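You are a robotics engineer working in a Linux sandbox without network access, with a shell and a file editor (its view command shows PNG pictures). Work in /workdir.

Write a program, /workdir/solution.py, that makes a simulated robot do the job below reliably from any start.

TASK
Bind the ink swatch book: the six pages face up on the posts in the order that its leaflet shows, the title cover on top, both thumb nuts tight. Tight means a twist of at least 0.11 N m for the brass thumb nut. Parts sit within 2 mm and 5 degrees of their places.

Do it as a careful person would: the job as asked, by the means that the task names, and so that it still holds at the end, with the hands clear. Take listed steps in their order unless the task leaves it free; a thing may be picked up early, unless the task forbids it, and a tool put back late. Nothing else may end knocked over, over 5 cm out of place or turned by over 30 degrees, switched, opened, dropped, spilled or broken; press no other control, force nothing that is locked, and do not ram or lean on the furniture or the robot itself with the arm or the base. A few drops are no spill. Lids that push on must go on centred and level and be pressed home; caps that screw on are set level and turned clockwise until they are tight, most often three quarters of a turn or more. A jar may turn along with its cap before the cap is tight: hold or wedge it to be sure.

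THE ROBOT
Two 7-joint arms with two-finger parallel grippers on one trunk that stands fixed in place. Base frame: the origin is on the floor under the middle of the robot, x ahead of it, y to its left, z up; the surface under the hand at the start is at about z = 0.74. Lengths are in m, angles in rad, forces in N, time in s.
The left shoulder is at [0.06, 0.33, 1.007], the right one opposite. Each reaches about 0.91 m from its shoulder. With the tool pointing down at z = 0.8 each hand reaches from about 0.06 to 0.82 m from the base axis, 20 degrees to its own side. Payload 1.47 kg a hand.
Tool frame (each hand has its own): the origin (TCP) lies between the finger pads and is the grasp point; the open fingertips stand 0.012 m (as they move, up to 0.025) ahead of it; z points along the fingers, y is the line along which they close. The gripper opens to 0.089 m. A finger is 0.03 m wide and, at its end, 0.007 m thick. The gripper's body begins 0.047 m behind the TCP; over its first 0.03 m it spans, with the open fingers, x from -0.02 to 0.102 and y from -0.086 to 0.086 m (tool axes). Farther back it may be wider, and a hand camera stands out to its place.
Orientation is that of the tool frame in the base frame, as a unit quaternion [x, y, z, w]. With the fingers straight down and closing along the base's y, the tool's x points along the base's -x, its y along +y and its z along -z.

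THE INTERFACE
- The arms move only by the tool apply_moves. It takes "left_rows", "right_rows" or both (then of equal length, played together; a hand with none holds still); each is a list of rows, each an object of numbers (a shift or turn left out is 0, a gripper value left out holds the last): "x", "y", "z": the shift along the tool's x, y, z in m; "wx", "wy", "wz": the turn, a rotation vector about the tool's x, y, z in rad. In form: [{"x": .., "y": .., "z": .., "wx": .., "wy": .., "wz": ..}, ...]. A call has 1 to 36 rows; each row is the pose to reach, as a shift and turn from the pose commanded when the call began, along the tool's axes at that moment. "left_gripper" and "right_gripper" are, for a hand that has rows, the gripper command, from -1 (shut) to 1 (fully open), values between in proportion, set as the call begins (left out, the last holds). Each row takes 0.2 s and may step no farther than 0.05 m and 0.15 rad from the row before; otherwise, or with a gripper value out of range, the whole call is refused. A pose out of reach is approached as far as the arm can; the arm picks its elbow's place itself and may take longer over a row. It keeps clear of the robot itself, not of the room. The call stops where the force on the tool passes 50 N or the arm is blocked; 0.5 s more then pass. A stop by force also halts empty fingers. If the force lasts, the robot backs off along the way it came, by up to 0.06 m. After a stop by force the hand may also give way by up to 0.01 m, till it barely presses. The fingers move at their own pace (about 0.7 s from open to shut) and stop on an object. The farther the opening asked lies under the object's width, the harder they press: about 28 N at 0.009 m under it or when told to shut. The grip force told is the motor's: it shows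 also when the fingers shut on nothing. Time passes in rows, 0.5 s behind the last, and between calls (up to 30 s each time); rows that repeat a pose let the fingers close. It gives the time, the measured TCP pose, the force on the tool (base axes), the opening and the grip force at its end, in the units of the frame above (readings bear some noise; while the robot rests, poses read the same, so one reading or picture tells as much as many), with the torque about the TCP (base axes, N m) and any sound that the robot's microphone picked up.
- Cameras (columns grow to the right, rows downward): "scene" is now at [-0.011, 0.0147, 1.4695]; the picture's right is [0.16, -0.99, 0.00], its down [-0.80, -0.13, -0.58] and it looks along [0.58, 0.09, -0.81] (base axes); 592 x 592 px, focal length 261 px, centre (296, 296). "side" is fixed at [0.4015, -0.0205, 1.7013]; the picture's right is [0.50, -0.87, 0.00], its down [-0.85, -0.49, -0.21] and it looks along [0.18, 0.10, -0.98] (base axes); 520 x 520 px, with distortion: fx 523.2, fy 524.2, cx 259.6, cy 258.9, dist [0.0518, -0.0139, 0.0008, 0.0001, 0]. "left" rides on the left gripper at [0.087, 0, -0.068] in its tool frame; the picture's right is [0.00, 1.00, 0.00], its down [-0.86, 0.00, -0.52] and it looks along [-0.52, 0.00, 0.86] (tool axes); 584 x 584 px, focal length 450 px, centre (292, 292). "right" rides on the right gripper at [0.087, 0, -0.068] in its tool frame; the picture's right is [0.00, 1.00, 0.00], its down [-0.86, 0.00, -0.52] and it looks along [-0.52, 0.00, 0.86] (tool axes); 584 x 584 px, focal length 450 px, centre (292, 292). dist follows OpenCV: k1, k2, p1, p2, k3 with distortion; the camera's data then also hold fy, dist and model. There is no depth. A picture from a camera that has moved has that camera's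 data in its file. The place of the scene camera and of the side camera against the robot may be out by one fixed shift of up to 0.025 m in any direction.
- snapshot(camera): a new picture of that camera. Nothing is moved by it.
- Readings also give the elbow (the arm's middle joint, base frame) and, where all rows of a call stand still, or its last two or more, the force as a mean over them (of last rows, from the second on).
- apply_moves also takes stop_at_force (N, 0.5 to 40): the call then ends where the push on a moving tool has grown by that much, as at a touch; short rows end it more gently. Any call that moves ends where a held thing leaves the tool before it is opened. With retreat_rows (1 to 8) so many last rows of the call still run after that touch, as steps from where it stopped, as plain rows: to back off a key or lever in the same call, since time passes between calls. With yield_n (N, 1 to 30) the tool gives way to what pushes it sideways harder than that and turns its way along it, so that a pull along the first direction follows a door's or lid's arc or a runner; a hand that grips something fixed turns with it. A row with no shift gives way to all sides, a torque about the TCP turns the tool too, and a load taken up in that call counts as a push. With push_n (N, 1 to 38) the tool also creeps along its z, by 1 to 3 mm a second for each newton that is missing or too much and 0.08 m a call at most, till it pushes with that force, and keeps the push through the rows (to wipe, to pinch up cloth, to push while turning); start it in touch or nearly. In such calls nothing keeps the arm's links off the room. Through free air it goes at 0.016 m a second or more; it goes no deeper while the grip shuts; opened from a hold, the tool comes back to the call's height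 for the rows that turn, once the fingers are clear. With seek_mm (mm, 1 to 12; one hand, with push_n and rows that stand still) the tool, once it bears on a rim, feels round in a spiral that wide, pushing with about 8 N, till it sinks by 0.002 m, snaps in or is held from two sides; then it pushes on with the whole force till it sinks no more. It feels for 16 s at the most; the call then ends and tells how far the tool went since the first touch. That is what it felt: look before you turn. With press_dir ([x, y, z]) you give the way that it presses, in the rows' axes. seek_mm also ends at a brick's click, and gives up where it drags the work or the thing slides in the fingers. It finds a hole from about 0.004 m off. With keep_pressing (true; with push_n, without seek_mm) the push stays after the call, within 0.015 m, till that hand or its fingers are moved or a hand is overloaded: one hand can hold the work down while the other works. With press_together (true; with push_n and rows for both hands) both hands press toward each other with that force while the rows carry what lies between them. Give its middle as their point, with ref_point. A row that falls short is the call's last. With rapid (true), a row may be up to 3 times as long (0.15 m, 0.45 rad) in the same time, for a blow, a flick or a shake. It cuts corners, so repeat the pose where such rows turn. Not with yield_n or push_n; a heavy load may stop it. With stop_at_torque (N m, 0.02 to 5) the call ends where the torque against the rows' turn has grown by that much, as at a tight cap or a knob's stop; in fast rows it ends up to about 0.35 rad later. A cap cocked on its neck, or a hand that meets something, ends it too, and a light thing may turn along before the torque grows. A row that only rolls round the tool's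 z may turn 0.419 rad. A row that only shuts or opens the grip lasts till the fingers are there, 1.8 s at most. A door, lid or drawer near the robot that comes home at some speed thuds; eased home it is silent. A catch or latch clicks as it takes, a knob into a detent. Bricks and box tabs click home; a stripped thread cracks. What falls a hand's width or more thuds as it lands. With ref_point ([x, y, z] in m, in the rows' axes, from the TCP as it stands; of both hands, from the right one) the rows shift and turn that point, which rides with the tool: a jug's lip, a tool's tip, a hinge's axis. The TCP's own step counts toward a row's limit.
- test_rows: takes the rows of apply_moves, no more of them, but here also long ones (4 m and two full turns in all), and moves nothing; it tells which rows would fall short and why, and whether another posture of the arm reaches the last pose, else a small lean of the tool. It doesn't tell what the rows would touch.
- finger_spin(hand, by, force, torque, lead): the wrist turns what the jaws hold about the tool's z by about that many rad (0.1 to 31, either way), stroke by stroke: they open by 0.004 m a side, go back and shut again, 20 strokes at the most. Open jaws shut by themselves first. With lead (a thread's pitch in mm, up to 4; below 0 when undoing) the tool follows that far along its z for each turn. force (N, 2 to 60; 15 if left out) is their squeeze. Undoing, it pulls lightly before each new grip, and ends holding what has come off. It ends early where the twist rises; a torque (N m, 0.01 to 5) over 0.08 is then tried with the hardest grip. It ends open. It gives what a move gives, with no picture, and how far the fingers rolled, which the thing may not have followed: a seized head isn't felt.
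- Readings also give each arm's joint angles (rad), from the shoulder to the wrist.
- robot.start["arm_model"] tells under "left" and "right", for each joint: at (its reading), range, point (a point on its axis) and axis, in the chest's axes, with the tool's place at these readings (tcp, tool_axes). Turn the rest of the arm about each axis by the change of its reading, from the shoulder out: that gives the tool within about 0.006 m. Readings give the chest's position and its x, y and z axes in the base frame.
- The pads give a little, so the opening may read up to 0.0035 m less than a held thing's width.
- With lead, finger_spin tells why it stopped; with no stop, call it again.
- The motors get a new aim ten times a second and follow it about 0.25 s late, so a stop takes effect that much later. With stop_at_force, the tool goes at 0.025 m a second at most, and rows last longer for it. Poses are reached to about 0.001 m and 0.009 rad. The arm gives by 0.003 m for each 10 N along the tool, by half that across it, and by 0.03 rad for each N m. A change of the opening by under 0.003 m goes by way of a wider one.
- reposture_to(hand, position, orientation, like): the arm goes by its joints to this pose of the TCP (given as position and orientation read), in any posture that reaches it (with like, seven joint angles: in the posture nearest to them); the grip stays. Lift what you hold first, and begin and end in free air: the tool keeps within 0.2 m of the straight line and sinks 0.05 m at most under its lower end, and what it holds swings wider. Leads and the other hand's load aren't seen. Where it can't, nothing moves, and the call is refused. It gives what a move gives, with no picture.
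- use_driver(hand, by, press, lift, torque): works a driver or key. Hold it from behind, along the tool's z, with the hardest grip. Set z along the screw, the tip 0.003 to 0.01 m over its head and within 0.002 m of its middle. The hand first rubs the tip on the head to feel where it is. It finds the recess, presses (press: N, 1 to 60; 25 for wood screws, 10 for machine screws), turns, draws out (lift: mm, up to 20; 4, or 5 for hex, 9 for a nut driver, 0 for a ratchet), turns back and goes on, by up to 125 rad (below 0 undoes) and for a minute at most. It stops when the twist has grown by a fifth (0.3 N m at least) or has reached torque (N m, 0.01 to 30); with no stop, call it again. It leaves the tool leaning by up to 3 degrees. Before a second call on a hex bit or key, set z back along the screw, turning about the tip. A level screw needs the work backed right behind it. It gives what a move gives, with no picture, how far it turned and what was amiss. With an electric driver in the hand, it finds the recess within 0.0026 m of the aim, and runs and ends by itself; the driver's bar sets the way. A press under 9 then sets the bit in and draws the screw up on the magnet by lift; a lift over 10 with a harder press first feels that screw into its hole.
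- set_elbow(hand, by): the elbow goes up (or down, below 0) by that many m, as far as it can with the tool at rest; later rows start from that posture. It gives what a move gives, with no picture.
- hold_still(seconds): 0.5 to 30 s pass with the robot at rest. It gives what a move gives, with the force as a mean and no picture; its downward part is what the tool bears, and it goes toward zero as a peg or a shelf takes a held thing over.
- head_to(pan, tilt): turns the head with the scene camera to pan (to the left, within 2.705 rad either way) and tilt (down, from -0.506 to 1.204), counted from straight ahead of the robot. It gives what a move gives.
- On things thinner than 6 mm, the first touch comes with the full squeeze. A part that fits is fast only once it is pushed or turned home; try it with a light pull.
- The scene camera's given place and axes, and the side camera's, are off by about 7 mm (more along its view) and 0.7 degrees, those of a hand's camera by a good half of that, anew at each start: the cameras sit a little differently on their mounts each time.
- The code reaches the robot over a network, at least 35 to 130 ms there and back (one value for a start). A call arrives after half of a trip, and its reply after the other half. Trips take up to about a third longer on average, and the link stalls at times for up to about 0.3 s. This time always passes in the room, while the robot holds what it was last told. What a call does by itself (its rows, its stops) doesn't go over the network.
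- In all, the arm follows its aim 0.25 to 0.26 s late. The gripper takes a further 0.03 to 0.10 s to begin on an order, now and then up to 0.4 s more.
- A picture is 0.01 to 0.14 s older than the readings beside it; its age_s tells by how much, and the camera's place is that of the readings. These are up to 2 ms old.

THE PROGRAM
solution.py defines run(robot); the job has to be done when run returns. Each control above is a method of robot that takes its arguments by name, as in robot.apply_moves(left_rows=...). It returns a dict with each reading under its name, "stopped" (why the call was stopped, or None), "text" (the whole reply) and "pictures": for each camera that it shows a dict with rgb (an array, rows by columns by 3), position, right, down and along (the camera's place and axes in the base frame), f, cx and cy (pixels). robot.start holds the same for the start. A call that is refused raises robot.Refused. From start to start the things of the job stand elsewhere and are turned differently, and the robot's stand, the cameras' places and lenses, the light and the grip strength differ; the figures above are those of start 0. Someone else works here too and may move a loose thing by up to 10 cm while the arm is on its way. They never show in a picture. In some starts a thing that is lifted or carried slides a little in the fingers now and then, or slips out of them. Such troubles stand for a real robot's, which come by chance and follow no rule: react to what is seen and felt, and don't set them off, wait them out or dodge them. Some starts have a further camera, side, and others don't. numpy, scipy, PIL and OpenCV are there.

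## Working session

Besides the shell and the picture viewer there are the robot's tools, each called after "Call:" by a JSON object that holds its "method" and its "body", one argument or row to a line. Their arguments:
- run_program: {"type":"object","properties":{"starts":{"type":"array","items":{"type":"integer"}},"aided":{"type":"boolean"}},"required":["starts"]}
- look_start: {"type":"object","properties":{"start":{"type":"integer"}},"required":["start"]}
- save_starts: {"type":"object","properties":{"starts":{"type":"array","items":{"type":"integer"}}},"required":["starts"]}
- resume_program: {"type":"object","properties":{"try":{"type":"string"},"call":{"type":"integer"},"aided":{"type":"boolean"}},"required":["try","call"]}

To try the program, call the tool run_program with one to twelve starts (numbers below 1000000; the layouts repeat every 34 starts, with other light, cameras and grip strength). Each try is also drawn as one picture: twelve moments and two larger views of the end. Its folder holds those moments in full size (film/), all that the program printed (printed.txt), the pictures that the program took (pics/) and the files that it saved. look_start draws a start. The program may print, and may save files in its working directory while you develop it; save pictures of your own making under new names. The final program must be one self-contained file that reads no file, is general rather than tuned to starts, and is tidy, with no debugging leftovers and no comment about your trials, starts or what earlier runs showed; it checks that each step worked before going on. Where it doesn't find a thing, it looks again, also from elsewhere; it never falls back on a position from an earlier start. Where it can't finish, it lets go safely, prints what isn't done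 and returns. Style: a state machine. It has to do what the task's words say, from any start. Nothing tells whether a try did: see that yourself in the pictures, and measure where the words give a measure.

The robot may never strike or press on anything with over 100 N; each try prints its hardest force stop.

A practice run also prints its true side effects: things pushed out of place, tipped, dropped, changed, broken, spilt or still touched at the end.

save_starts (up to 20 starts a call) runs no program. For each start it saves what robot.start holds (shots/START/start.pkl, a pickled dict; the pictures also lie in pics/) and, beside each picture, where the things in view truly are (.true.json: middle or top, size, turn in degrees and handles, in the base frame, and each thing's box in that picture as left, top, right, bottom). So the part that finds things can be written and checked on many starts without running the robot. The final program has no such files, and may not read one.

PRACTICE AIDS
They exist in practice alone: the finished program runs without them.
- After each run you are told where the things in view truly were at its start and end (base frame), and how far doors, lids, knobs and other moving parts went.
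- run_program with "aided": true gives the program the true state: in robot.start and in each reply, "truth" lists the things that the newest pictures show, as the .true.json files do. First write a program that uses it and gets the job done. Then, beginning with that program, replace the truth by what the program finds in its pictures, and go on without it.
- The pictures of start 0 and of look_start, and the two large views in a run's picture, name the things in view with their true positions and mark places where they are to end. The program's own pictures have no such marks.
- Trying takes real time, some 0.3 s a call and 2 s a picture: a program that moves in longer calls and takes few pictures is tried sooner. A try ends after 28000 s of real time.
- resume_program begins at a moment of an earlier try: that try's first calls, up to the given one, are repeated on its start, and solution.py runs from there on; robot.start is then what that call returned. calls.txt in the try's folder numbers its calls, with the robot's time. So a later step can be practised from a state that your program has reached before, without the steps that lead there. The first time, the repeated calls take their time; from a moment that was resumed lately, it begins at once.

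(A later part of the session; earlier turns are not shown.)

```bash
cd /workdir; cat src/a_head.py src/b_arm.py
```

```text
"""Bind the ink swatch book: six pages in the leaflet's order, the title cover, two thumb nuts.

The hand cameras are calibrated on the pages, every part is located by fitting its known shape to
pictures, and a state machine (class Binder) takes the parts one by one and checks each step.
Lengths are in m and angles in rad unless a name says otherwise.
"""
import collections
import contextlib
import enum
import functools
import itertools
import math

import cv2
import numpy as np
from scipy.ndimage import maximum_filter1d
from scipy.spatial.transform import Rotation

# ---------------------------------------------------------------- the kit
PAGE_SIZE = (0.096, 0.052, 0.0024)
COVER_SIZE = (0.100, 0.056, 0.003)
BOARD_SIZE = (0.66, 0.25, 0.012)
BOARD_OFFSET = 0.035                       # from the nest to the board's middle, toward the posts
RISER_SIZE = (0.062, 0.022, 0.008)         # the block on which a sheet is laid out
HOLES = np.array([[-0.032, 0.017, 0.0], [0.032, 0.017, 0.0]])
HOLE_RADIUS = 0.003
POST_HEIGHT, POST_RADIUS, POST_TIP_RADIUS = 0.027, 0.00235, 0.0017
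NEST_WALL, NEST_ARM = 0.0086, 0.024        # the corner blocks round the back cover
SWATCHES = [(0.00473, -0.02006, 0.01640, 0.00269, 0.25),                  # x0, y0, x1, y1, share of white
            (0.01816, -0.02006, 0.02987, 0.00269, 0.50),
            (0.03157, -0.02006, 0.04337, 0.00269, 0.75)]
LABEL = (-0.0337, -0.021, 0.0337, 0.004)
INKS = ("red", "green", "teal", "blue", "purple", "black")
INK_HUES = (354, 125, 184, 216, 267)       # degrees; black has none
TITLE = "title"
LEAFLET_LEAN = math.radians(33)
NUT_RADIUS, NUT_DISC = 0.010, 0.008        # the knurled disc
NUT_FOOT = 0.007                           # from the middle of the disc down to the end of the collar
NUT_SOLIDS = ((0.0095, -0.0037, 0.0037), (0.0064, -0.0066, -0.0037))      # radius and z span between the chamfers
BORE_RADIUS = 0.0028
NUT_SLIDE = 0.0045                         # how far it slides down a post before the thread begins
THREAD_PITCH_MM = 0.8
NUT_TORQUE = 0.16                          # N m at the wrist; 0.11 counts as tight

# ---------------------------------------------------------------- the robot
HANDS = ("left", "right")
TABLE_GUESS = 0.74
PARKING = np.array([0.56, 0.30, 0.97])     # for the left hand; far enough out for the upper arm to lean forward
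MAX_OPENING = 0.089
FINGER_WIDTH, FINGER_THICKNESS = 0.030, 0.007
CAMERA_PLACE = np.array([0.087, 0.0, -0.068])
CAMERA_TILT = math.atan2(0.517, 0.856)
CAMERA_AXES = np.array([[0.0, -math.cos(CAMERA_TILT), -math.sin(CAMERA_TILT)],
                        [1.0, 0.0, 0.0],
                        [0.0, -math.sin(CAMERA_TILT), math.cos(CAMERA_TILT)]])
UP = np.array([0.0, 0.0, 1.0])
DEG = math.pi / 180


# ---------------------------------------------------------------- geometry
def wrap(angle):
    return (angle + math.pi) % (2 * math.pi) - math.pi


def unit(v):
    return v / np.maximum(np.linalg.norm(v, axis=-1, keepdims=True), 1e-12)


def turn(vector):
    return cv2.Rodrigues(np.asarray(vector, float))[0]


def turn_vector(R):
    return Rotation.from_matrix(R).as_rotvec()


def swing(a, b):
    """The shortest rotation that takes the direction a to b."""
    axis = np.cross(a, b)
    return turn(unit(axis) * math.atan2(np.linalg.norm(axis), float(a @ b)))


def upright_along(axis):
    """Axes whose z is the given unit vector."""
    return turn(UP * math.atan2(axis[1], axis[0])) @ turn([0, slope(axis), 0])


def slope(direction):
    """The angle between a unit vector and the vertical."""
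    return math.acos(np.clip(direction[2], -1, 1))


def heading(angle):
    return np.array([math.cos(angle), math.sin(angle), 0.0])


def downward(yaw, pitch=0.0, roll=0.0):
    """Tool axes with the fingers down. At yaw 0 the camera is on the robot's side; pitch lowers it."""
    return turn(UP * yaw) @ np.diag([-1.0, 1.0, -1.0]) @ turn([0, -pitch, 0]) @ turn([roll, 0, 0])


class Pose:
    """A rigid placement: position p and axes R (columns)."""

    def __init__(self, p, R=None):
        self.p = np.array(p, float)
        self.R = np.eye(3) if R is None else np.array(R, float)

    def __matmul__(self, other):
        return Pose(self.p + self.R @ other.p, self.R @ other.R)

    def inverse(self):
        return Pose(-self.R.T @ self.p, self.R.T)

    def place(self, points):
        return np.asarray(points) @ self.R.T + self.p

    def local(self, points):
        return (np.asarray(points) - self.p) @ self.R

    def shifted(self, by):
        return Pose(self.p + by, self.R)

    def raised(self, by):
        return self.shifted(UP * by)

    def nudged(self, step):
        """Shifted by step[:3] and turned by step[3:6] about its own origin, in its parent's axes."""
        return Pose(self.p + step[:3], turn(step[3:6]) @ self.R)

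    @property
    def yaw(self):
        return math.atan2(self.R[1, 0], self.R[0, 0])

    @property
    def tilt(self):
        return slope(self.R[:, 2])


def level(p, yaw=0.0):
    return Pose(p, turn(UP * yaw))


def gap(a, b):
    """How far apart two poses are, with a turn counted at a lever of 0.1 m."""
    return np.linalg.norm(a.p - b.p) + 0.1 * np.linalg.norm(turn_vector(a.R.T @ b.R))


MOUNT = Pose(CAMERA_PLACE, CAMERA_AXES)


def aim(target, distance, R):
    """The tool pose with these axes whose camera looks at the target from that distance."""
    return Pose(target - R @ (distance * CAMERA_AXES[:, 2] + CAMERA_PLACE), R)


def tip_reach(opening):
    """How far the fingertips stand ahead of the TCP."""
    return float(np.interp(opening, [0, 0.02, 0.035, 0.052, 0.06, 0.07, 0.089],
                           [0.0244, 0.0253, 0.0246, 0.0228, 0.0212, 0.0186, 0.0123]))


def sheet_size(name):
    return COVER_SIZE if name == TITLE else PAGE_SIZE


def grid(xs, ys, zs):
    return np.array(list(itertools.product(xs, ys, zs)), float)


@functools.lru_cache(maxsize=64)
def finger_points(opening):
    """Points on the ends of both fingers, in the tool frame."""
    tip, inner = tip_reach(opening), opening / 2
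    across = np.linspace(-FINGER_WIDTH / 2, FINGER_WIDTH / 2, 11)
    ends = grid(across, inner + np.linspace(0, FINGER_THICKNESS, 3), [tip])
    heights = tip - np.array([0.004, 0.008, 0.016, 0.023, 0.03])
    sides = grid(across[[0, 5, 10]], [inner, inner + FINGER_THICKNESS], heights)
    backs = grid(across[[2, 5, 8]], [inner + 0.012], tip - np.array([0.016, 0.03]))
    one = np.vstack([ends, sides, backs])
    return np.vstack([one, one * [1, -1, 1]])


BODY_POINTS = np.vstack([
    grid([-0.02, 0.02], np.linspace(-0.07, 0.07, 7), [-0.03, -0.077]),
    grid([0.04, 0.07, 0.104], [-0.028, 0.0, 0.028], [-0.047, -0.085]),
    grid([-0.04, 0.04], [-0.05, 0.0, 0.05], [-0.075, -0.11, -0.15]),
    grid([-0.055, 0.055], [-0.06, 0.0, 0.06], [-0.2, -0.25, -0.3]),
])


# ---------------------------------------------------------------- the arms
class Kinematics:
    """One arm's chain, solved with the elbow up in the plane through shoulder and wrist."""

    def __init__(self, model, chest):
        self.at = np.array(model["at"], float)
        self.limits = np.array(model["range"], float)
        self.points = chest.place(model["point"])
        self.axes = unit(np.array(model["axis"], float)) @ chest.R.T
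        self.tool = chest @ Pose(model["tcp"], np.array(model["tool_axes"], float).T)
        self.shoulder = self.points[0]
        self.sign = np.sign(self.axes[0, 2])
        self.wrist_back = float(self.tool.R[:, 2] @ (self.tool.p - self.points[5]))
        self.straight = min(np.linspace(0, 1, 101), key=lambda q: -np.linalg.norm(
            self.forward([0, 0, 0, q, 0, 0, 0])[1][5] - self.shoulder))

    def forward(self, joints):
        moved, points, axes = Pose(np.zeros(3)), [], []
        for point, axis, angle in zip(self.points, self.axes, np.asarray(joints) - self.at):
            points.append(moved.place(point))
            axes.append(moved.R @ axis)
            R = turn(axis * angle)
            moved = moved @ Pose(point - R @ point, R)
        return moved @ self.tool, np.array(points), np.array(axes)

    def azimuth(self, pose):
        wrist = pose.p - self.wrist_back * pose.R[:, 2] - self.shoulder
        return math.atan2(wrist[1], wrist[0])

    def solve(self, pose):
        """Joint angles for a tool pose, or None if it is out of reach or at a joint's limit."""
        if np.linalg.norm(pose.p - self.wrist_back * pose.R[:, 2] - self.shoulder) > 0.73:
            return None
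        azimuth = self.azimuth(pose)
        joints = np.array([self.sign * azimuth, 0.5, 0, 1.6, 0, 1.0, self.sign * wrap(azimuth - pose.yaw)])
        free = [0, 1, 3, 4, 5, 6]
        for _ in range(25):
            tool, points, axes = self.forward(joints)
            error = np.r_[pose.p - tool.p, 0.3 * cv2.Rodrigues(pose.R @ tool.R.T)[0].ravel()]
            if np.linalg.norm(error) < 2e-4:
                joints[6] = wrap(joints[6])
                inside = np.all((joints > self.limits[:, 0] + 0.2) & (joints < self.limits[:, 1] - 0.2))
                return joints if inside and joints[3] > self.straight + 0.2 else None
            J = np.r_[np.cross(axes, tool.p - points).T, 0.3 * axes.T][:, free]
            step = np.linalg.solve(J.T @ J + 1e-4 * np.eye(6), J.T @ error)
            joints[free] += step * min(1.0, 0.5 / np.abs(step).max())
        return None

    def elbow(self, joints):
        return self.forward(joints)[1][3]

    def strain(self, joints):
        """0 for an easy posture, about 1 for one that is stretched or near a limit or a singularity."""
        return (max(0.0, 1 - (joints[3] - self.straight - 0.2) / 0.35) + max(0.0, 1 - abs(joints[5]) / 0.4)
                + max(0.0, abs(joints[6]) - 2.5) + max(0.0, abs(joints[4]) - 1.6))


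class Trouble(Exception):
    """A step did not go as planned."""


class Stuck(Trouble):
    """The arm did not get where it was sent."""


class Hand:
    """Moves and pictures of one hand. Poses are kept in the frame in which its camera reports."""

    def __init__(self, rig, name):
        self.rig, self.name = rig, name
        start = rig.reading
        chest = Pose(start["chest position"], np.array(start["chest axes"], float).T)
        self.kinematics = Kinematics(start["arm_model"][name], chest)
        self.mount_error = Pose(np.zeros(3))
        self.frame_error = np.zeros(3)
        self.offset = np.zeros(3)
        self.pictured = None
        self.side = np.sign(self.kinematics.shoulder[1])
        self.parking = Pose(PARKING * [1, self.side, 1], downward(math.pi))

    @property
    def other(self):
        return next(hand for hand in self.rig.hands if hand is not self)

    def read(self, what):
        return self.rig.reading[f"{self.name}_{what}"]

    @property
    def opening(self):
        return self.read("opening")

    @property
    def pose(self):
        if self.pictured is not None:
            return self.pictured
        return Pose(self.read("position") - self.offset, Rotation.from_quat(self.read("orientation")).as_matrix())

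    def look(self):
        view = View(self.rig.robot.snapshot(camera=self.name)["pictures"][self.name], self)
        self.pictured = view.tool
        self.offset += 0.4 * (self.read("position") - self.pictured.p - self.offset)
        return view

    def shift_frame(self, by):
        self.frame_error, self.offset, self.pictured = self.frame_error + by, self.offset - by, None

    def act(self, control, **arguments):
        self.pictured = None
        return self.rig.act(control, **arguments)

    def play(self, poses, opening=None, **options):
        """Run through the poses, one a row. Returns why the move was stopped, or None."""
        start, rows = self.pose, []
        for pose in poses:
            row = np.r_[start.local(pose.p), turn_vector(start.R.T @ pose.R)]
            rows.append(dict(zip(("x", "y", "z", "wx", "wy", "wz"), row.tolist())))
        options[f"{self.name}_rows"] = rows
        if opening is not None:
            options[f"{self.name}_gripper"] = float(np.clip(2 * opening / MAX_OPENING - 1, -1, 1))
        return self.act("apply_moves", **options)["stopped"]

    def spin_and_lean(self, pose):
        """Split an orientation into a lean and a yaw that is counted within the last joint's range."""
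        lean, middle = swing(-UP, pose.R[:, 2]), self.kinematics.azimuth(pose) + math.pi
        if np.linalg.norm(pose.p[:2] - self.pose.p[:2]) < 0.02 and np.trace(pose.R.T @ self.pose.R) > 2.99:
            middle -= self.kinematics.sign * self.read("joint angles")[6]
        upright = lean.T @ pose.R
        return middle + wrap(math.atan2(-upright[1, 0], -upright[0, 0]) - middle), turn_vector(lean)

    def between(self, start, goal, step):
        """Poses along a straight line; the hand turns the way that the last joint allows."""
        (yaw0, lean0), (yaw1, lean1) = self.spin_and_lean(start), self.spin_and_lean(goal)

        def poses(count):
            return [Pose(start.p + t * (goal.p - start.p),
                         turn(lean0 + t * (lean1 - lean0)) @ downward(yaw0 + t * (yaw1 - yaw0)))
                    for t in np.arange(count + 1) / count]
        rough = poses(8)
        angle = 8 * max(np.linalg.norm(turn_vector(a.R.T @ b.R)) for a, b in zip(rough, rough[1:]))
        return poses(max(1, math.ceil(np.linalg.norm(goal.p - start.p) / step), math.ceil(angle / 0.135)))[1:]

    def move(self, *goals, step=0.04, settle=1, opening=None, **options):
        """Go through the goals on straight lines. Returns why the move was stopped, or None."""
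        poses = [self.pose]
        for goal in goals:
            poses += self.between(poses[-1], goal, step)
        poses = poses[1:] + [poses[-1]] * settle
        while poses:
            start = self.pose
            count = next((i for i, pose in enumerate(poses[:36])
                          if np.linalg.norm(turn_vector(start.R.T @ pose.R)) > 2.8), 36)
            first = start.inverse() @ poses[0]
            if np.linalg.norm(first.p) > 0.049 or np.linalg.norm(turn_vector(first.R)) > 0.148:
                raise Stuck("the arm fell short of its way")
            stopped = self.play(poses[:count], opening, **options)
            if stopped:
                return stopped
            poses, opening = poses[count:], None
        return None

    def travel(self, *goals, opening=None):
        """Go through the goals in free air, and make sure that the hand has arrived with its elbow up."""
        goal, stopped = goals[-1], self.move(*goals, opening=opening)
        if stopped:
            raise Trouble(stopped)
        joints = self.kinematics.solve(goal)
        if joints is not None:
            elbow = self.kinematics.elbow(joints)
            if np.linalg.norm(self.read("elbow") - elbow) > 0.08:
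                self.act("set_elbow", hand=self.name, by=float(max(0.005, elbow[2] - self.read("elbow")[2])))
        for _ in range(2):
            if gap(self.pose, goal) < 0.005:
                return
            stopped = self.move(goal)
            if stopped:
                raise Trouble(stopped)
        if gap(self.pose, goal) > 0.02:
            raise Stuck("the arm does not get to its place")

    def lower(self, goal, force, gently=0.006):
        """Go straight to the goal, the last part slowly, and stop at a touch. Returns why it stopped, or None."""
        start = self.pose
        length = np.linalg.norm(goal.p - start.p)
        brake = Pose(goal.p + (start.p - goal.p) * min(1.0, gently / max(length, 1e-6)), goal.R)
        poses = self.between(start, brake, 0.005) + self.between(brake, goal, max(0.0012, gently / 16))
        return self.play(poses + [goal], stop_at_force=force)

    def holds(self, width):
        return self.read("grip_force") > 5 and abs(self.opening - width) < 0.005

    def weigh(self):
        """The weight in N that hangs on the tool."""
        self.act("hold_still", seconds=3.0)
        return -self.read("ft_force")[2]

    def set_opening(self, opening, **options):
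        return self.play([self.pose], opening, **options)

    def reposture(self, goal, legs=1):
        """Go to the goal by the joints, and end with the elbow up. Returns whether the arm can do so."""
        end = self.kinematics.solve(goal)
        if end is None:
            return False
        for joints in np.linspace(self.read("joint angles"), end, legs + 1)[1:]:
            pose = self.kinematics.forward(joints)[0]
            try:
                reading = self.act("reposture_to", hand=self.name, position=(pose.p + self.offset).tolist(),
                                   orientation=Rotation.from_matrix(pose.R).as_quat().tolist(), like=joints.tolist())
            except self.rig.robot.Refused:
                return False
            if reading["stopped"]:
                raise Trouble(reading["stopped"])
        return True


class Rig:
    """The robot and its latest readings."""

    def __init__(self, robot):
        self.robot = robot
        self.reading = robot.start
        self.hands = [Hand(self, name) for name in HANDS]

    def act(self, control, **arguments):
        self.reading = {**self.reading, **getattr(self.robot, control)(**arguments)}
        return self.reading
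```

```bash
cd /workdir; cat src/f_plan.py
```

```text
# ---------------------------------------------------------------- the scene
ELBOW_ROOM = BOARD_SIZE[0] / 2 + 0.11      # how far to the side of the board's middle a wrist or an elbow may go
BOOK_MARGIN = 0.0025                       # kept round the stack and the posts, since the book lies loose in its nest


class Scene:
    """Where everything is, as far as it is known."""

    def __init__(self):
        self.cover = None
        self.board = None
        self.leaflet_foot = 0.0
        self.risers = {}                   # by the name of the sheet that was laid out on each
        self.sheets = {}                   # the loose ones, by name
        self.bound = []                    # the names of those on the posts
        self.nuts = []                     # the loose ones
        self.on_post = [None, None]        # the nut that sits on each post

    def set_board(self, cover):
        """Place the board by the back cover in its nest."""
        self.cover = cover
        self.board = level(cover.pose.place([0, BOARD_OFFSET, -COVER_SIZE[2]]), cover.pose.yaw)

    def put_riser_under(self, sheet):
        self.risers[sheet.name] = level([*sheet.pose.p[:2], self.board.p[2] + RISER_SIZE[2]], sheet.pose.yaw)

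    def threaded(self, sheet):
        """Whether the posts are in both holes of a sheet, if only with their tips."""
        off = sheet.pose.place(HOLES) - [self.post(0), self.post(1)]
        return np.linalg.norm(off[:, :2], axis=1).max() < HOLE_RADIUS and off[:, 2].max() < 0.004

    def nuts_near(self, place, radius):
        return [nut for nut in self.nuts if np.linalg.norm((nut.pose.p - place)[:2]) < radius]

    def post_under(self, nut):
        """The index of the post that a nut sits on, or None."""
        return next((index for index in (0, 1) if np.linalg.norm((nut.pose.p - self.post(index))[:2]) < 0.006
                     and (self.on_post[index] or slope(nut.axis) < 12 * DEG)), None)

    @property
    def nest(self):
        """Where the back cover belongs."""
        return self.board @ Pose([0, -BOARD_OFFSET, COVER_SIZE[2]])

    @property
    def stack(self):
        return sum(sheet_size(name)[2] for name in self.bound)

    @property
    def post_top(self):
        return self.cover.pose.p[2] + POST_HEIGHT

    def post(self, index):
        return self.cover.pose.place(HOLES[index] + UP * POST_HEIGHT)

    def seat(self, name):
        """Where this sheet belongs if it is the next one on the stack."""
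        return self.cover.pose.raised(self.stack + sheet_size(name)[2])

    def leaflet(self, lean):
        """A plane through the leaflet's foot, leaning back by that much: x to the right, y up along it."""
        return self.board @ Pose([0, self.leaflet_foot, -BOARD_SIZE[2]], turn([math.pi / 2 - lean, 0, 0]))

    def solids(self):
        """Everything that stands on the table: its owner, the middle of its top, its length and its width."""
        yield "board", self.board, BOARD_SIZE
        yield "leaflet", self.leaflet(LEAFLET_LEAN - 5 * DEG) @ Pose([0, 0.17, 0]), (1.0, 0.34)
        yield "nest", self.cover.pose, np.add(COVER_SIZE, 2 * NEST_WALL)
        yield "stack", self.cover.pose.raised(self.stack), np.add(PAGE_SIZE, 2 * BOOK_MARGIN)
        for riser in self.risers.values():
            yield "riser", riser, RISER_SIZE
        for sheet in self.sheets.values():
            yield sheet.name, sheet.pose, sheet.size
        for index, nut in enumerate(self.on_post):
            yield index, level(self.post(index) + UP * BOOK_MARGIN), (2 * (POST_RADIUS + BOOK_MARGIN),) * 2
            if nut:
                yield index, level(nut.pose.p + UP * NUT_DISC / 2), (2 * NUT_RADIUS,) * 2
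        for nut in self.nuts:
            yield nut, level(nut.pose.p + UP * NUT_RADIUS), (2.2 * NUT_RADIUS,) * 2

    def heights(self, points, without=None):
        """How far each point is above what lies under it."""
        heights = points[..., 2] - self.board.p[2] + BOARD_SIZE[2]
        for owner, top, size in self.solids():
            if owner != without:
                local = top.local(points)
                over = (np.abs(local[..., 0]) < size[0] / 2 + 0.001) & (np.abs(local[..., 1]) < size[1] / 2 + 0.001)
                heights = np.where(over, np.minimum(heights, local[..., 2]), heights)
        return heights

    def room(self, pose, openings, without=None):
        """How far a hand could sink from this pose before it meets something; its body keeps a margin."""
        fingers = np.vstack([finger_points(opening) for opening in openings])
        heights = self.heights(pose.place(np.vstack([fingers, BODY_POINTS])), without)
        return min(heights[:len(fingers)].min(), heights[len(fingers):].min() - 0.006)

    def aside(self, point):
        """How far a point is to the side of the board's middle."""
        return abs(self.board.local(point)[0])

    def effort(self, hand, pose):
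        """How hard it is for the arm to take this pose: infinite if it can't, or would stick out past the work."""
        arm = hand.kinematics
        wrist = pose.p - arm.wrist_back * pose.R[:, 2]
        joints = arm.solve(pose) if self.aside(wrist) < ELBOW_ROOM else None
        if joints is None:
            return math.inf
        lean_back = max(0.0, -joints[1])
        if self.aside(arm.elbow(joints)) + 0.2 * lean_back > max(self.aside(arm.shoulder), ELBOW_ROOM):
            return math.inf
        if min(np.linalg.norm((point - hand.other.parking.p)[:2]) for point in (pose.p, wrist)) < 0.22:
            return math.inf
        return arm.strain(joints) + 2 * lean_back

    def free_spots(self, radius):
        """Level places with nothing else within the radius."""
        spots = self.board.place(grid(np.arange(-0.3, 0.301, 0.03), np.arange(-0.26, 0.1, 0.02), [0]))
        around = np.vstack([np.zeros(3), *(radius * part * ring(16) for part in (0.35, 0.7, 1))])
        heights = self.heights(spots[:, None] + around)
        flat = np.ptp(heights, axis=1) < 0.0005
        return spots[flat] - np.outer(heights[flat, 0], UP)


# ---------------------------------------------------------------- choosing grasps
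GRIP_DEPTH = 0.0065                        # how far the fingertips reach below a sheet where there is room
FINGER_GAP = 0.0012                        # the least room left under the fingertips
SPIN_DEPTH = 0.0048                        # how far they reach below the middle of a nut that they turn
STROKE = 2.1                               # how far they turn it with one grip
TRAVEL_GAP = 0.012
JOINT_SAG = 0.05                           # how far the hand may sink during a move by the joints
NUT_OPENING = 2 * NUT_RADIUS + 0.010
BOOK_OPENING = COVER_SIZE[1] + 0.014
Grasp = collections.namedtuple("Grasp", "hand pose width opening touch then")
Push = collections.namedtuple("Push", "hand pose shift touch")


def cheapest(options, assess):
    """Of (cost, ...) options the result that costs least in all; assess gives an option's further cost and result."""
    best, result = math.inf, None
    for cost, *option in sorted(options, key=lambda option: option[0]):
        if cost >= best:
            break
        further, outcome = assess(*option)
        if cost + further < best:
            best, result = cost + further, outcome
    return result


def times_tried(pose, tried):
    return sum(np.linalg.norm(pose.p - other.p) < 0.012 for other in tried)


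def pad_middle(pitch, height, opening):
    """The middle of the line in which a level plane, this high over the finger's lowest point, cuts its pad."""
    tip, x = tip_reach(opening), np.linspace(-FINGER_WIDTH / 2, FINGER_WIDTH / 2, 31)
    z = tip + (FINGER_WIDTH / 2 * abs(math.sin(pitch)) - x * math.sin(pitch) - height) / math.cos(pitch)
    return np.array([x[z <= tip].mean(), 0, z[z <= tip].mean()])


def threading_pose(scene, hand, name, grip, width):
    """The tool pose in which to let go of a sheet held as grip (its pose in the tool frame), and its cost."""
    best = math.inf, None
    for lean in (0, -4, 4, -8, 8):
        hinge = Pose(HOLES.mean(axis=0))
        pose = scene.seat(name) @ hinge @ Pose(np.zeros(3), turn([lean * DEG, 0, 0])) @ hinge.inverse() @ grip.inverse()
        lift = max(0.0008 + 0.045 * abs(math.sin(lean * DEG)), FINGER_GAP - scene.room(pose, (width, width + 0.012)))
        if POST_HEIGHT - scene.stack - lift > 0.003:
            cost = scene.effort(hand, pose.raised(lift)) + 0.25 * abs(lean)
            best = min(best, (cost, pose.raised(lift)), key=lambda item: item[0])
        if best[0] < 1:
            break
    return best


def plan_sheet_grasp(scene, sheet, hands, failed, daring, near=None):
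    """A grasp across the sheet from which it can go onto the posts, or else at least be moved (then is None).

    Where there is no room under the sheet's edges, the fingers touch the ground before they close.
    Only a daring grasp does so askew or at a sloping sheet, or takes a sheet by its very end.
    """
    pose = sheet.pose if sheet.pose.tilt > 2.5 * DEG else level(sheet.pose.p, sheet.pose.yaw)
    sag = abs(pose.R[2, 1])
    steep = sag > (0.34 if daring else 0.17)
    unrolled = swing(pose.R[:, 1], unit(np.cross(UP, pose.R[:, 0]))) @ pose.R
    frames = [pose] + [Pose(pose.p - UP * sag * sheet.size[1] / 2, unrolled)] * int(sag > 0.04 and not steep)
    skews = (0, -8, 8) + (-16, 16, -22, 22) * int(not steep)
    shifts = (0, -0.012, 0.012, -0.024, 0.024, -0.034, 0.034) + (-0.043, 0.043) * daring

    def assess(hand, frame, side, pitch, skew, shift, play):
        R = downward(side + skew, pitch)
        if near and np.linalg.norm(turn_vector(near.R.T @ frame.R @ R)) > 0.1:
            return math.inf, None
        width = sheet.size[1] * (frame.R[:, 1] @ pose.R[:, 1])
        opening = width / math.cos(skew) + FINGER_WIDTH * abs(math.tan(skew)) + 2 * play
        middle = pad_middle(pitch, GRIP_DEPTH + sheet.size[2] / 2, width)
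        tool = frame @ Pose(np.array([shift, 0, -sheet.size[2] / 2]) - R @ middle, R)
        room = scene.room(tool, (width, opening), sheet.name)
        depth = GRIP_DEPTH + min(0, room - FINGER_GAP)
        touch = depth < 0.0008
        if depth < (0.0015 if steep or (abs(skew) > 10 * DEG and not daring) else -0.002):
            return math.inf, None
        if touch and scene.room(tool, (opening,), sheet.name) - room > tip_reach(width) - tip_reach(opening) + 0.0015:
            return math.inf, None
        tool = tool.raised(-room if touch else GRIP_DEPTH - depth)
        off_middle = abs(pose.local(tool.place(pad_middle(pitch, max(depth, 0) + sheet.size[2] / 2, width)))[0])
        if off_middle > max(shifts) + 0.002:
            return math.inf, None
        cost = scene.effort(hand, tool) + 1 - depth / GRIP_DEPTH + touch * (0.7 + 3 * abs(pitch))
        if cost == math.inf:
            return cost, None
        cost += 14 * max(0.0, off_middle - abs(shift)) + times_tried(tool, failed)
        grips = [tool.inverse() @ pose @ level([0, 0, 0], squared) for squared in {0.0, skew}]
        further, then = max((threading_pose(scene, hand, sheet.name, grip, width) for grip in grips),
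                            key=lambda item: item[0])
        return cost + min(further, 4), Grasp(hand, tool, width, opening, touch, then)

    options = [(0.012 * abs(pitch) * (1 + (pitch > 0)) + 0.1 * abs(skew) + 14 * abs(shift) + 0.3 * (play < 0.005),
                hand, frame, side, pitch * DEG, skew * DEG, shift, play)
               for hand, frame, side, pitch, skew, shift, play in itertools.product(
                   hands, frames, (0, math.pi), (0, -10, -20, -30, -40, 10, 20), skews, shifts, (0.006, 0.003))]
    return cheapest(options, assess)


def push_costs(scene, sheet, shifts, flat):
    """For shifts along a line, by which the sheet would come to lie as flat so shifted: how bad each one is.

    What counts are steps up on the way, and bumps at the end under the sheet and where the fingers could grasp it.
    A leaning sheet goes only a short way uphill, or it would tip over.
    """
    x, y = np.array(sheet.size[:2]) / 2 - 0.002

    def patch(pose, x, y, along=0.0):
        return pose.place(grid(along + np.linspace(-x, x, 25), np.linspace(-y, y, 14), [-sheet.size[2]]))

    def ground(points):
        return points[:, 2] - scene.heights(shifts[:, None] + points, sheet.name)

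    way, lengths = unit(shifts[0]), np.linalg.norm(shifts, axis=1)
    underside = patch(sheet.pose, x, y)
    leading = underside[underside @ way > (underside @ way).max() - 0.008]
    uphill = sheet.pose.R[:, 2] @ way < -0.15
    ahead = np.maximum(ground(leading), leading[:, 2] if uphill else 0.0)
    steps = (ahead - np.minimum.accumulate(ahead)).max(axis=1) + uphill * np.where(lengths > 0.02, 1.0, 0.003)
    floor = ground(patch(flat, 0.012, 0.003)).min(axis=1)
    beside = np.min([ground(patch(flat, 0.6 * FINGER_WIDTH, y + 0.02, along)).max(axis=1) + 0.1 * abs(along)
                     for along in (0, -0.024, 0.024)], axis=0)
    under = ground(patch(flat, x, y)).max(axis=1)
    bumps = maximum_filter1d(np.maximum(beside, under) - floor, 4, mode="constant", cval=1.0)
    return 300 * np.maximum.accumulate(steps) + 150 * bumps + 3 * (under > scene.post_top - 0.001) + 5 * lengths


def plan_push(scene, sheet, hands, earlier, least):
    """How the back of the shut fingers can push a sheet at least so far, to a better place; None if they can't."""
    def assess(hand, R, point, way, length):
        height, overhang = scene.heights(point, sheet.name), -(R[:, 2] @ way)
        behind = 0.004 + 0.005 * (height > 0.011) + height * overhang
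        front = [pad_middle(math.asin(-R[2, 0]), 0.002, 0)[0], FINGER_THICKNESS * np.sign(R[:, 1] @ way), tip_reach(0)]
        tool, shift = Pose(point - way * behind - R @ front, R), way * (behind + length)
        rooms = [scene.room(tool.shifted(way * gone), (0.0,), sheet.name)
                 for gone in np.arange(0, behind + length + 0.004, 0.004)]
        touch = min(rooms) < sheet.size[2] + 0.003
        if touch and (min(rooms) < sheet.size[2] - 0.0015 or rooms[0] > min(rooms) + 0.001):
            return math.inf, None
        tool = tool.raised(FINGER_GAP * (not touch) - min(rooms))
        cost = max(scene.effort(hand, tool), scene.effort(hand, tool.shifted(shift)))
        return cost + times_tried(tool, [push.pose for push in earlier]), Push(hand, tool, shift, touch)

    options, lengths = [], np.arange(0.001, 0.115, 0.003)
    for axis, sign in itertools.product((0, 1), (1, -1)):
        half, along = sheet.size[axis] / 2, sheet.pose.R[:, 1 - axis]
        edge = sheet.pose.p + sign * half * sheet.pose.R[:, axis]
        way = unit(np.cross(UP, along))
        way *= np.sign(way @ (sheet.pose.p - edge))
        costs = push_costs(scene, sheet, np.outer(lengths, way), level(edge + half * way, sheet.pose.yaw))
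        costs += 2 * sum(unit(push.shift) @ way > 0.9 for push in earlier) + 10 * (lengths < least)
        for k, (rank, hand), side, pitch, roll, aside in itertools.product(
                np.argsort(costs)[:3], enumerate(hands), (90, 270), (0, -10, -20), (0, 15, 30), (0, -0.01, 0.01)):
            R = turn(np.cross(UP, way) * roll * DEG) @ downward(math.atan2(way[1], way[0]) + side * DEG, pitch * DEG)
            cost = (costs[k] + 0.1 * rank + 0.04 * abs(pitch) + 30 * abs(aside)
                    + 0.02 * abs(roll - max(0, sheet.pose.tilt / DEG - 25)))
            options.append((cost, hand, R, edge + aside * along, way, lengths[k]))
    return cheapest(options, assess)


def nut_height(tilt):
    """How high the middle of a nut's disc is when it touches a level surface at this tilt."""
    down, out = math.cos(tilt), math.sin(tilt)
    return max(NUT_FOOT * down + NUT_SOLIDS[1][0] * out, NUT_DISC / 2 * abs(down) + NUT_RADIUS * out)


def upright_pitch(axis):
    """The tool's pitch at which this axis, given in the tool frame, points up."""
    return math.atan2(-axis[0], -axis[2])


def nut_on_post_pose(scene, hand, index, grip, room=FINGER_GAP):
    """The tool pose that has a nut held as grip upright on a post's tip, and its cost."""
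    pitch = upright_pitch(grip.R[:, 2])
    best = math.inf, None
    for yaw in np.arange(0, 360, 15) * DEG:
        R = downward(yaw, pitch)
        R = swing(R @ grip.R[:, 2], UP) @ R
        pose = Pose(scene.post(index) + UP * NUT_FOOT - R @ grip.p, R)
        if scene.room(pose.raised(-NUT_SLIDE), (2 * NUT_RADIUS, NUT_OPENING), index) > room:
            cost = scene.effort(hand, pose) + 0.08 * np.linalg.norm(turn_vector(hand.pose.R.T @ R))
            best = min(best, (cost, pose), key=lambda item: item[0])
    return best


def nut_rest_pose(scene, hand, grip, pitch):
    """The tool pose of that pitch that sets a nut held as grip down on a free spot, and its cost."""
    def assess(spot, R):
        pose = Pose(spot + UP * nut_height(slope(R @ grip.R[:, 2])) - R @ grip.p, R)
        lack = 0.0005 - scene.room(pose, (2 * NUT_RADIUS, NUT_OPENING))
        if lack > 0.002:
            return math.inf, None
        pose = pose.raised(max(lack, 0))
        cost = scene.effort(hand, pose)
        return cost, (cost, pose)

    easy = hand.kinematics.shoulder[:2] * [1, 0.5] + [0.46, 0]
    spots = sorted(scene.free_spots(0.04), key=lambda spot: np.linalg.norm(spot[:2] - easy))[:60:5]
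    options = [(2 * np.linalg.norm(spot[:2] - easy), spot, downward(yaw * DEG, pitch))
               for spot in spots for yaw in range(0, 360, 30)]
    return cheapest(options, assess) or (math.inf, None)


def plan_nut_grasp(scene, nut, hands, index, failed):
    """A grasp on the rim. If the nut can't go onto the post from it, then is the pitch at which to set it down:
    near enough to upright to settle so, or else on its rim."""
    tilt = slope(nut.axis)
    axis = UP if tilt < 9 * DEG else -UP if tilt > 171 * DEG else nut.axis
    yaws = np.arange(0, 360, 15) * DEG if abs(axis[2]) == 1 else math.atan2(axis[1], axis[0]) + np.array([0, math.pi])
    tip = tip_reach(2 * NUT_RADIUS)
    rests, posts = {}, {}

    def outcomes(held, x, depth):
        """The ways to go on with the nut's axis as held, by their costs: None for the post, or a pitch."""
        upright = upright_pitch(held)

        def hang(pitch):
            return FINGER_WIDTH / 2 * abs(math.sin(pitch)) - x * math.sin(pitch) + depth * math.cos(pitch)
        if -50 * DEG < upright < 22 * DEG and hang(upright) < NUT_FOOT + 0.003:
            yield 0.5 * abs(upright), None
        for pitch in np.arange(-70, 31, 5) * DEG:
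            left = slope(downward(0, pitch) @ held)
            if hang(pitch) < nut_height(left) - 0.0005:
                if left < 27 * DEG:
                    yield 2 + 0.5 * abs(pitch) + 2 * left, pitch
                elif tilt > 115 * DEG and 55 * DEG < left < 106 * DEG:
                    yield 2 + 0.5 * abs(pitch) + 3 * max(0, left - math.pi / 2), pitch

    def assess(hand, R, point, then):
        tool = Pose(nut.pose.p - R @ point, R)
        if scene.room(tool, (2 * NUT_RADIUS, NUT_OPENING), nut) < 0.0009:
            return math.inf, None
        cost = scene.effort(hand, tool) + 0.05 * np.linalg.norm(turn_vector(hand.pose.R.T @ R))
        if cost == math.inf:
            return cost, None
        cost += 0.5 * sum(np.linalg.norm(turn_vector(other.R.T @ R)) < 0.4 for other in failed)
        grip = Pose(point, R.T @ upright_along(axis))
        key = hand, round(math.atan2(grip.R[0, 2], grip.R[2, 2]), 2) if then is None else then
        if then is None and key not in posts:
            posts[key] = nut_on_post_pose(scene, hand, index, grip)[0]
        if then is not None and key not in rests:
            rests[key] = nut_rest_pose(scene, hand, grip, then)[0]
        cost += (posts if then is None else rests)[key]
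        return cost, Grasp(hand, tool, 2 * NUT_RADIUS, NUT_OPENING, False, then)

    options, ways = [], {}
    for yaw, pitch in itertools.product(yaws, np.arange(-70, 31, 5) * DEG):
        R = downward(yaw, pitch)
        held = R.T @ axis
        key = round(math.atan2(held[0], held[2]), 2)
        if key not in ways:
            ways[key] = []
            for x, depth in itertools.product((0, -4, 4, -7, 7, -10, 10, -12, 12, -13), (1.5, 2, 3, 4, 5, 6, 8)):
                point = np.array([x / 1000, 0, tip - depth / 1000])
                line = point + np.outer(np.linspace(-0.005, 0.005, 11), held)
                inset = np.minimum(FINGER_WIDTH / 2 - np.abs(line[:, 0]), tip - line[:, 2])
                hold = np.clip(inset / 0.002 + 0.5, 0, 1).mean()
                onward = sorted(outcomes(held, x / 1000, depth / 1000), key=lambda way: way[0])
                insecure = 3 * (1 - hold) + 0.01 * abs(x) + 0.08 * max(0, abs(x) - 8) + 0.1 * max(0, 4 - depth)
                ways[key] += [(cost + insecure, point, then) for cost, then in onward[:2] if hold > 0.6]
        options += [(cost + 0.5 * abs(pitch), hand, R, point, then)
                    for cost, point, then in ways[key] for hand in hands]
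    return cheapest(options, assess)


def plan_nut_rescue(scene, nut, hands, failed):
    """Any grasp, on the rim or across the faces, by which a nut that is hemmed in can be taken to a free spot."""
    flat = abs(nut.axis[2]) > math.cos(25 * DEG)
    azimuth = math.degrees(math.atan2(nut.axis[1], nut.axis[0]))
    holds = [(yaw, 2 * NUT_RADIUS, nut.pose.p) for yaw in (range(0, 360, 15) if flat else (azimuth, azimuth + 180))]
    if abs(nut.axis[2]) < 0.5:
        between_faces = nut.pose.place(UP * (NUT_DISC / 2 - NUT_FOOT) / 2)
        holds += [(azimuth + side, NUT_FOOT + NUT_DISC / 2, between_faces) for side in (90, 270)]

    def assess(hand, tool, width, opening, pitch):
        if scene.room(tool, (width, opening), nut) < 0.0009:
            return math.inf, None
        cost = scene.effort(hand, tool) + sum(gap(tool, other) < 0.03 for other in failed)
        return cost, Grasp(hand, tool, width, opening, False, pitch)

    options = []
    for (yaw, width, middle), pitch, x, depth, play in itertools.product(
            holds, (0, -15, -30, -50), (0, -6, 6, -10, 10, -12, 12), (5, 3, 1.5, 0)[:3 + flat], (0.005, 0.003)):
        R = downward(yaw * DEG, pitch * DEG)
        tool = Pose(middle - R @ [x / 1000, 0, tip_reach(width) - depth / 1000], R)
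        cost = 0.02 * abs(pitch) + 0.08 * abs(x) + 0.2 * (5 - depth) + 0.3 * (play < 0.005)
        options += [(cost, hand, tool, width, width + 2 * play, pitch * DEG) for hand in hands]
    return cheapest(options, assess)


def round_nut(middle, R, angle=0.0):
    """The tool pose with these axes, swung about the vertical by the angle, with the fingers round an upright nut."""
    depth = SPIN_DEPTH - FINGER_WIDTH / 2 * abs(R[2, 0])
    R = turn(UP * angle) @ R
    return Pose(middle - R[:, 2] * (tip_reach(2 * NUT_RADIUS) - depth), R)


def plan_turning(scene, hands, middle):
    """A hand and its axes in the middle of a stroke that turns a nut: upright if an arm gets there so. Else None."""
    def assess(hand, lean):
        R = downward(hand.kinematics.azimuth(Pose(middle, downward(0))) + math.pi, -lean)
        return max(scene.effort(hand, round_nut(middle, R, angle)) for angle in (-STROKE / 2, 0, STROKE / 2)), (hand, R)

    return cheapest([(0.5 * rank + (lean > 0) + 0.05 * lean, hand, lean * DEG)
                     for (rank, hand), lean in itertools.product(enumerate(hands), (0, 6, 9, 12, 15))], assess)


def plan_nesting(scene, hands, title):
    """A hand, its grasp on a book whose title cover has this pose, and its pose with the book in the nest; or None."""
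    downhill = unit(title.R[:, 2] * [1, 1, 0]) * min(title.tilt / DEG, 1)
    places = [level(title.p, title.yaw), level([*scene.nest.p[:2], title.p[2]] + 0.0015 * downhill, scene.nest.yaw)]

    def assess(hand, R):
        poses = [place @ Pose(-UP * GRIP_DEPTH - R[:, 2] * tip_reach(COVER_SIZE[1]), R) for place in places]
        if min(scene.room(pose, (COVER_SIZE[1], BOOK_OPENING), "stack") for pose in poses) < 0:
            return math.inf, None
        return max(scene.effort(hand, pose) for pose in poses), (hand, *poses)

    return cheapest([(0.6 * rank + abs(pitch) / 20, hand, downward(yaw * DEG, pitch * DEG)) for (rank, hand), yaw, pitch
                     in itertools.product(enumerate(hands), (0, 180), (0, -10, 10, -20))], assess)


def sheet_rest_pose(scene, hand, name, grip, width):
    """The tool pose in which to lay a sheet held as grip on an empty riser, or else on a free spot, or None."""
    size = sheet_size(name)
    underside = grid(np.linspace(-0.55, 0.55, 9) * size[0], np.linspace(-0.55, 0.55, 5) * size[1], [-size[2]])

    def assess(place):
        pose = place @ grip.inverse()
        if scene.heights(place.place(underside)).min() < -0.001:
            return math.inf, None
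        lift = max(0.001, FINGER_GAP - scene.room(pose, (width, width + 0.012)))
        return scene.effort(hand, pose.raised(lift)) + 100 * lift, pose.raised(lift)

    places = [(0, riser) for riser in scene.risers.values()]
    places += [(1, level(spot, scene.board.yaw)) for spot in scene.free_spots(0.065)[::3]]
    return cheapest([(cost + 2 * np.linalg.norm(place.p - scene.cover.pose.p), place @ level(UP * size[2], yaw))
                     for cost, place in places for yaw in (0, math.pi)], assess)


def viewpoint(scene, hands, target, distance, yaw, pitch):
    """A hand and a tool pose, near this yaw and pitch, whose camera looks at the target; None if there is none."""
    def assess(hand, pose):
        if scene.room(pose, (MAX_OPENING, hand.opening)) < 0.012:
            return math.inf, None
        return scene.effort(hand, pose), (hand, pose)

    return cheapest([(0.6 * rank + 0.02 * abs(more_yaw) + 0.03 * abs(more_pitch) + 0.03 * abs(roll), hand,
                      aim(target, distance, downward(yaw + more_yaw * DEG, pitch + more_pitch * DEG, roll * DEG)))
                     for (rank, hand), more_yaw, more_pitch, roll in itertools.product(
                         enumerate(hands), (0, 20, -20, 40, -40), (0, -15, 15, -30), (0, 15, -15, 30, -30))], assess)


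def travel_height(scene, hand, goal, points):
    """The height of the TCP at which these points of the tool frame pass over everything on the way to a goal."""
    hang = max(-(points @ pose.R[2]).min() for pose in [hand.pose] + hand.between(hand.pose, goal, 1.0))
    return scene.post_top + NUT_FOOT * any(scene.on_post) + TRAVEL_GAP + hang


def at_least_at(pose, height):
    return pose.raised(max(0.0, height - pose.p[2]))


def route(scene, hand, goal, points):
    """Corners of a way to the goal on which these points of the tool frame pass over everything."""
    start = hand.pose
    if np.linalg.norm(goal.p[:2] - start.p[:2]) < 0.008 and np.linalg.norm(turn_vector(start.R.T @ goal.R)) < 0.1:
        return [goal]
    height, best = travel_height(scene, hand, goal, points), (-math.inf, None)
    for back, higher in itertools.product((0, 0.05, 0.1, 0.15), (0, 0.04)):
        corners = [at_least_at(pose, height + higher) for pose in (start, goal)]
        if back:
            corners[1:1] = [corner.shifted(-back * scene.board.R[:, 1]) for corner in corners]
        poses = [pose for a, b in zip(corners, corners[1:]) for pose in hand.between(a, b, 0.03)]
        room = min(scene.heights(pose.place(points)).min() for pose in poses)
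        best = max(best, (room, corners), key=lambda item: item[0])
        if room > 0.8 * TRAVEL_GAP:
            break
    corners = best[1] + [goal]
    return [b for a, b in zip([start] + corners, corners) if gap(a, b) > 0.002] or [goal]


def elbow_may_stray(scene, hand, goal):
    """On a straight move the elbow strays as the hand leans and spins. Whether it may go far, or out past the work."""
    arm, start, joints = hand.kinematics, hand.pose, hand.read("joint angles")
    before, after = arm.solve(start), arm.solve(goal)
    if after is None:
        return False
    astray = 0.0 if before is None else max(0.0, scene.aside(hand.read("elbow")) - scene.aside(arm.elbow(before)))
    lean, spin = slope(start.R.T @ goal.R[:, 2]), abs(after[6] - joints[6])
    farthest = scene.aside(arm.elbow(after)) + astray + 0.17 * lean + 0.03 * spin
    return lean + spin > 0.3 and (lean > 45 * DEG or abs(joints[2]) > 1.2 or farthest > ELBOW_ROOM + 0.02)


def route_by_joints(scene, hand, goal, points):
    """Poses over the hand and over the goal between which a move by the joints passes over everything, or None."""
    arm, height = hand.kinematics, travel_height(scene, hand, goal, points)
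    for rises in itertools.product(JOINT_SAG * np.array([1, 2, 3, 0]), repeat=2):
        first, last = (at_least_at(pose, height + rise) for pose, rise in zip((hand.pose, goal), rises))
        end = arm.solve(last)
        if end is not None and (rises[0] == 0 or arm.solve(first) is not None):
            way = np.linspace([first.p[2] - hand.pose.p[2], *hand.read("joint angles")], [0.0, *end], 24)
            poses = (arm.forward(joints)[0].raised(rise) for rise, *joints in way)
            if all(scene.heights(pose.place(points)).min() > 2 * TRAVEL_GAP for pose in poses):
                return first, last
    return None
```

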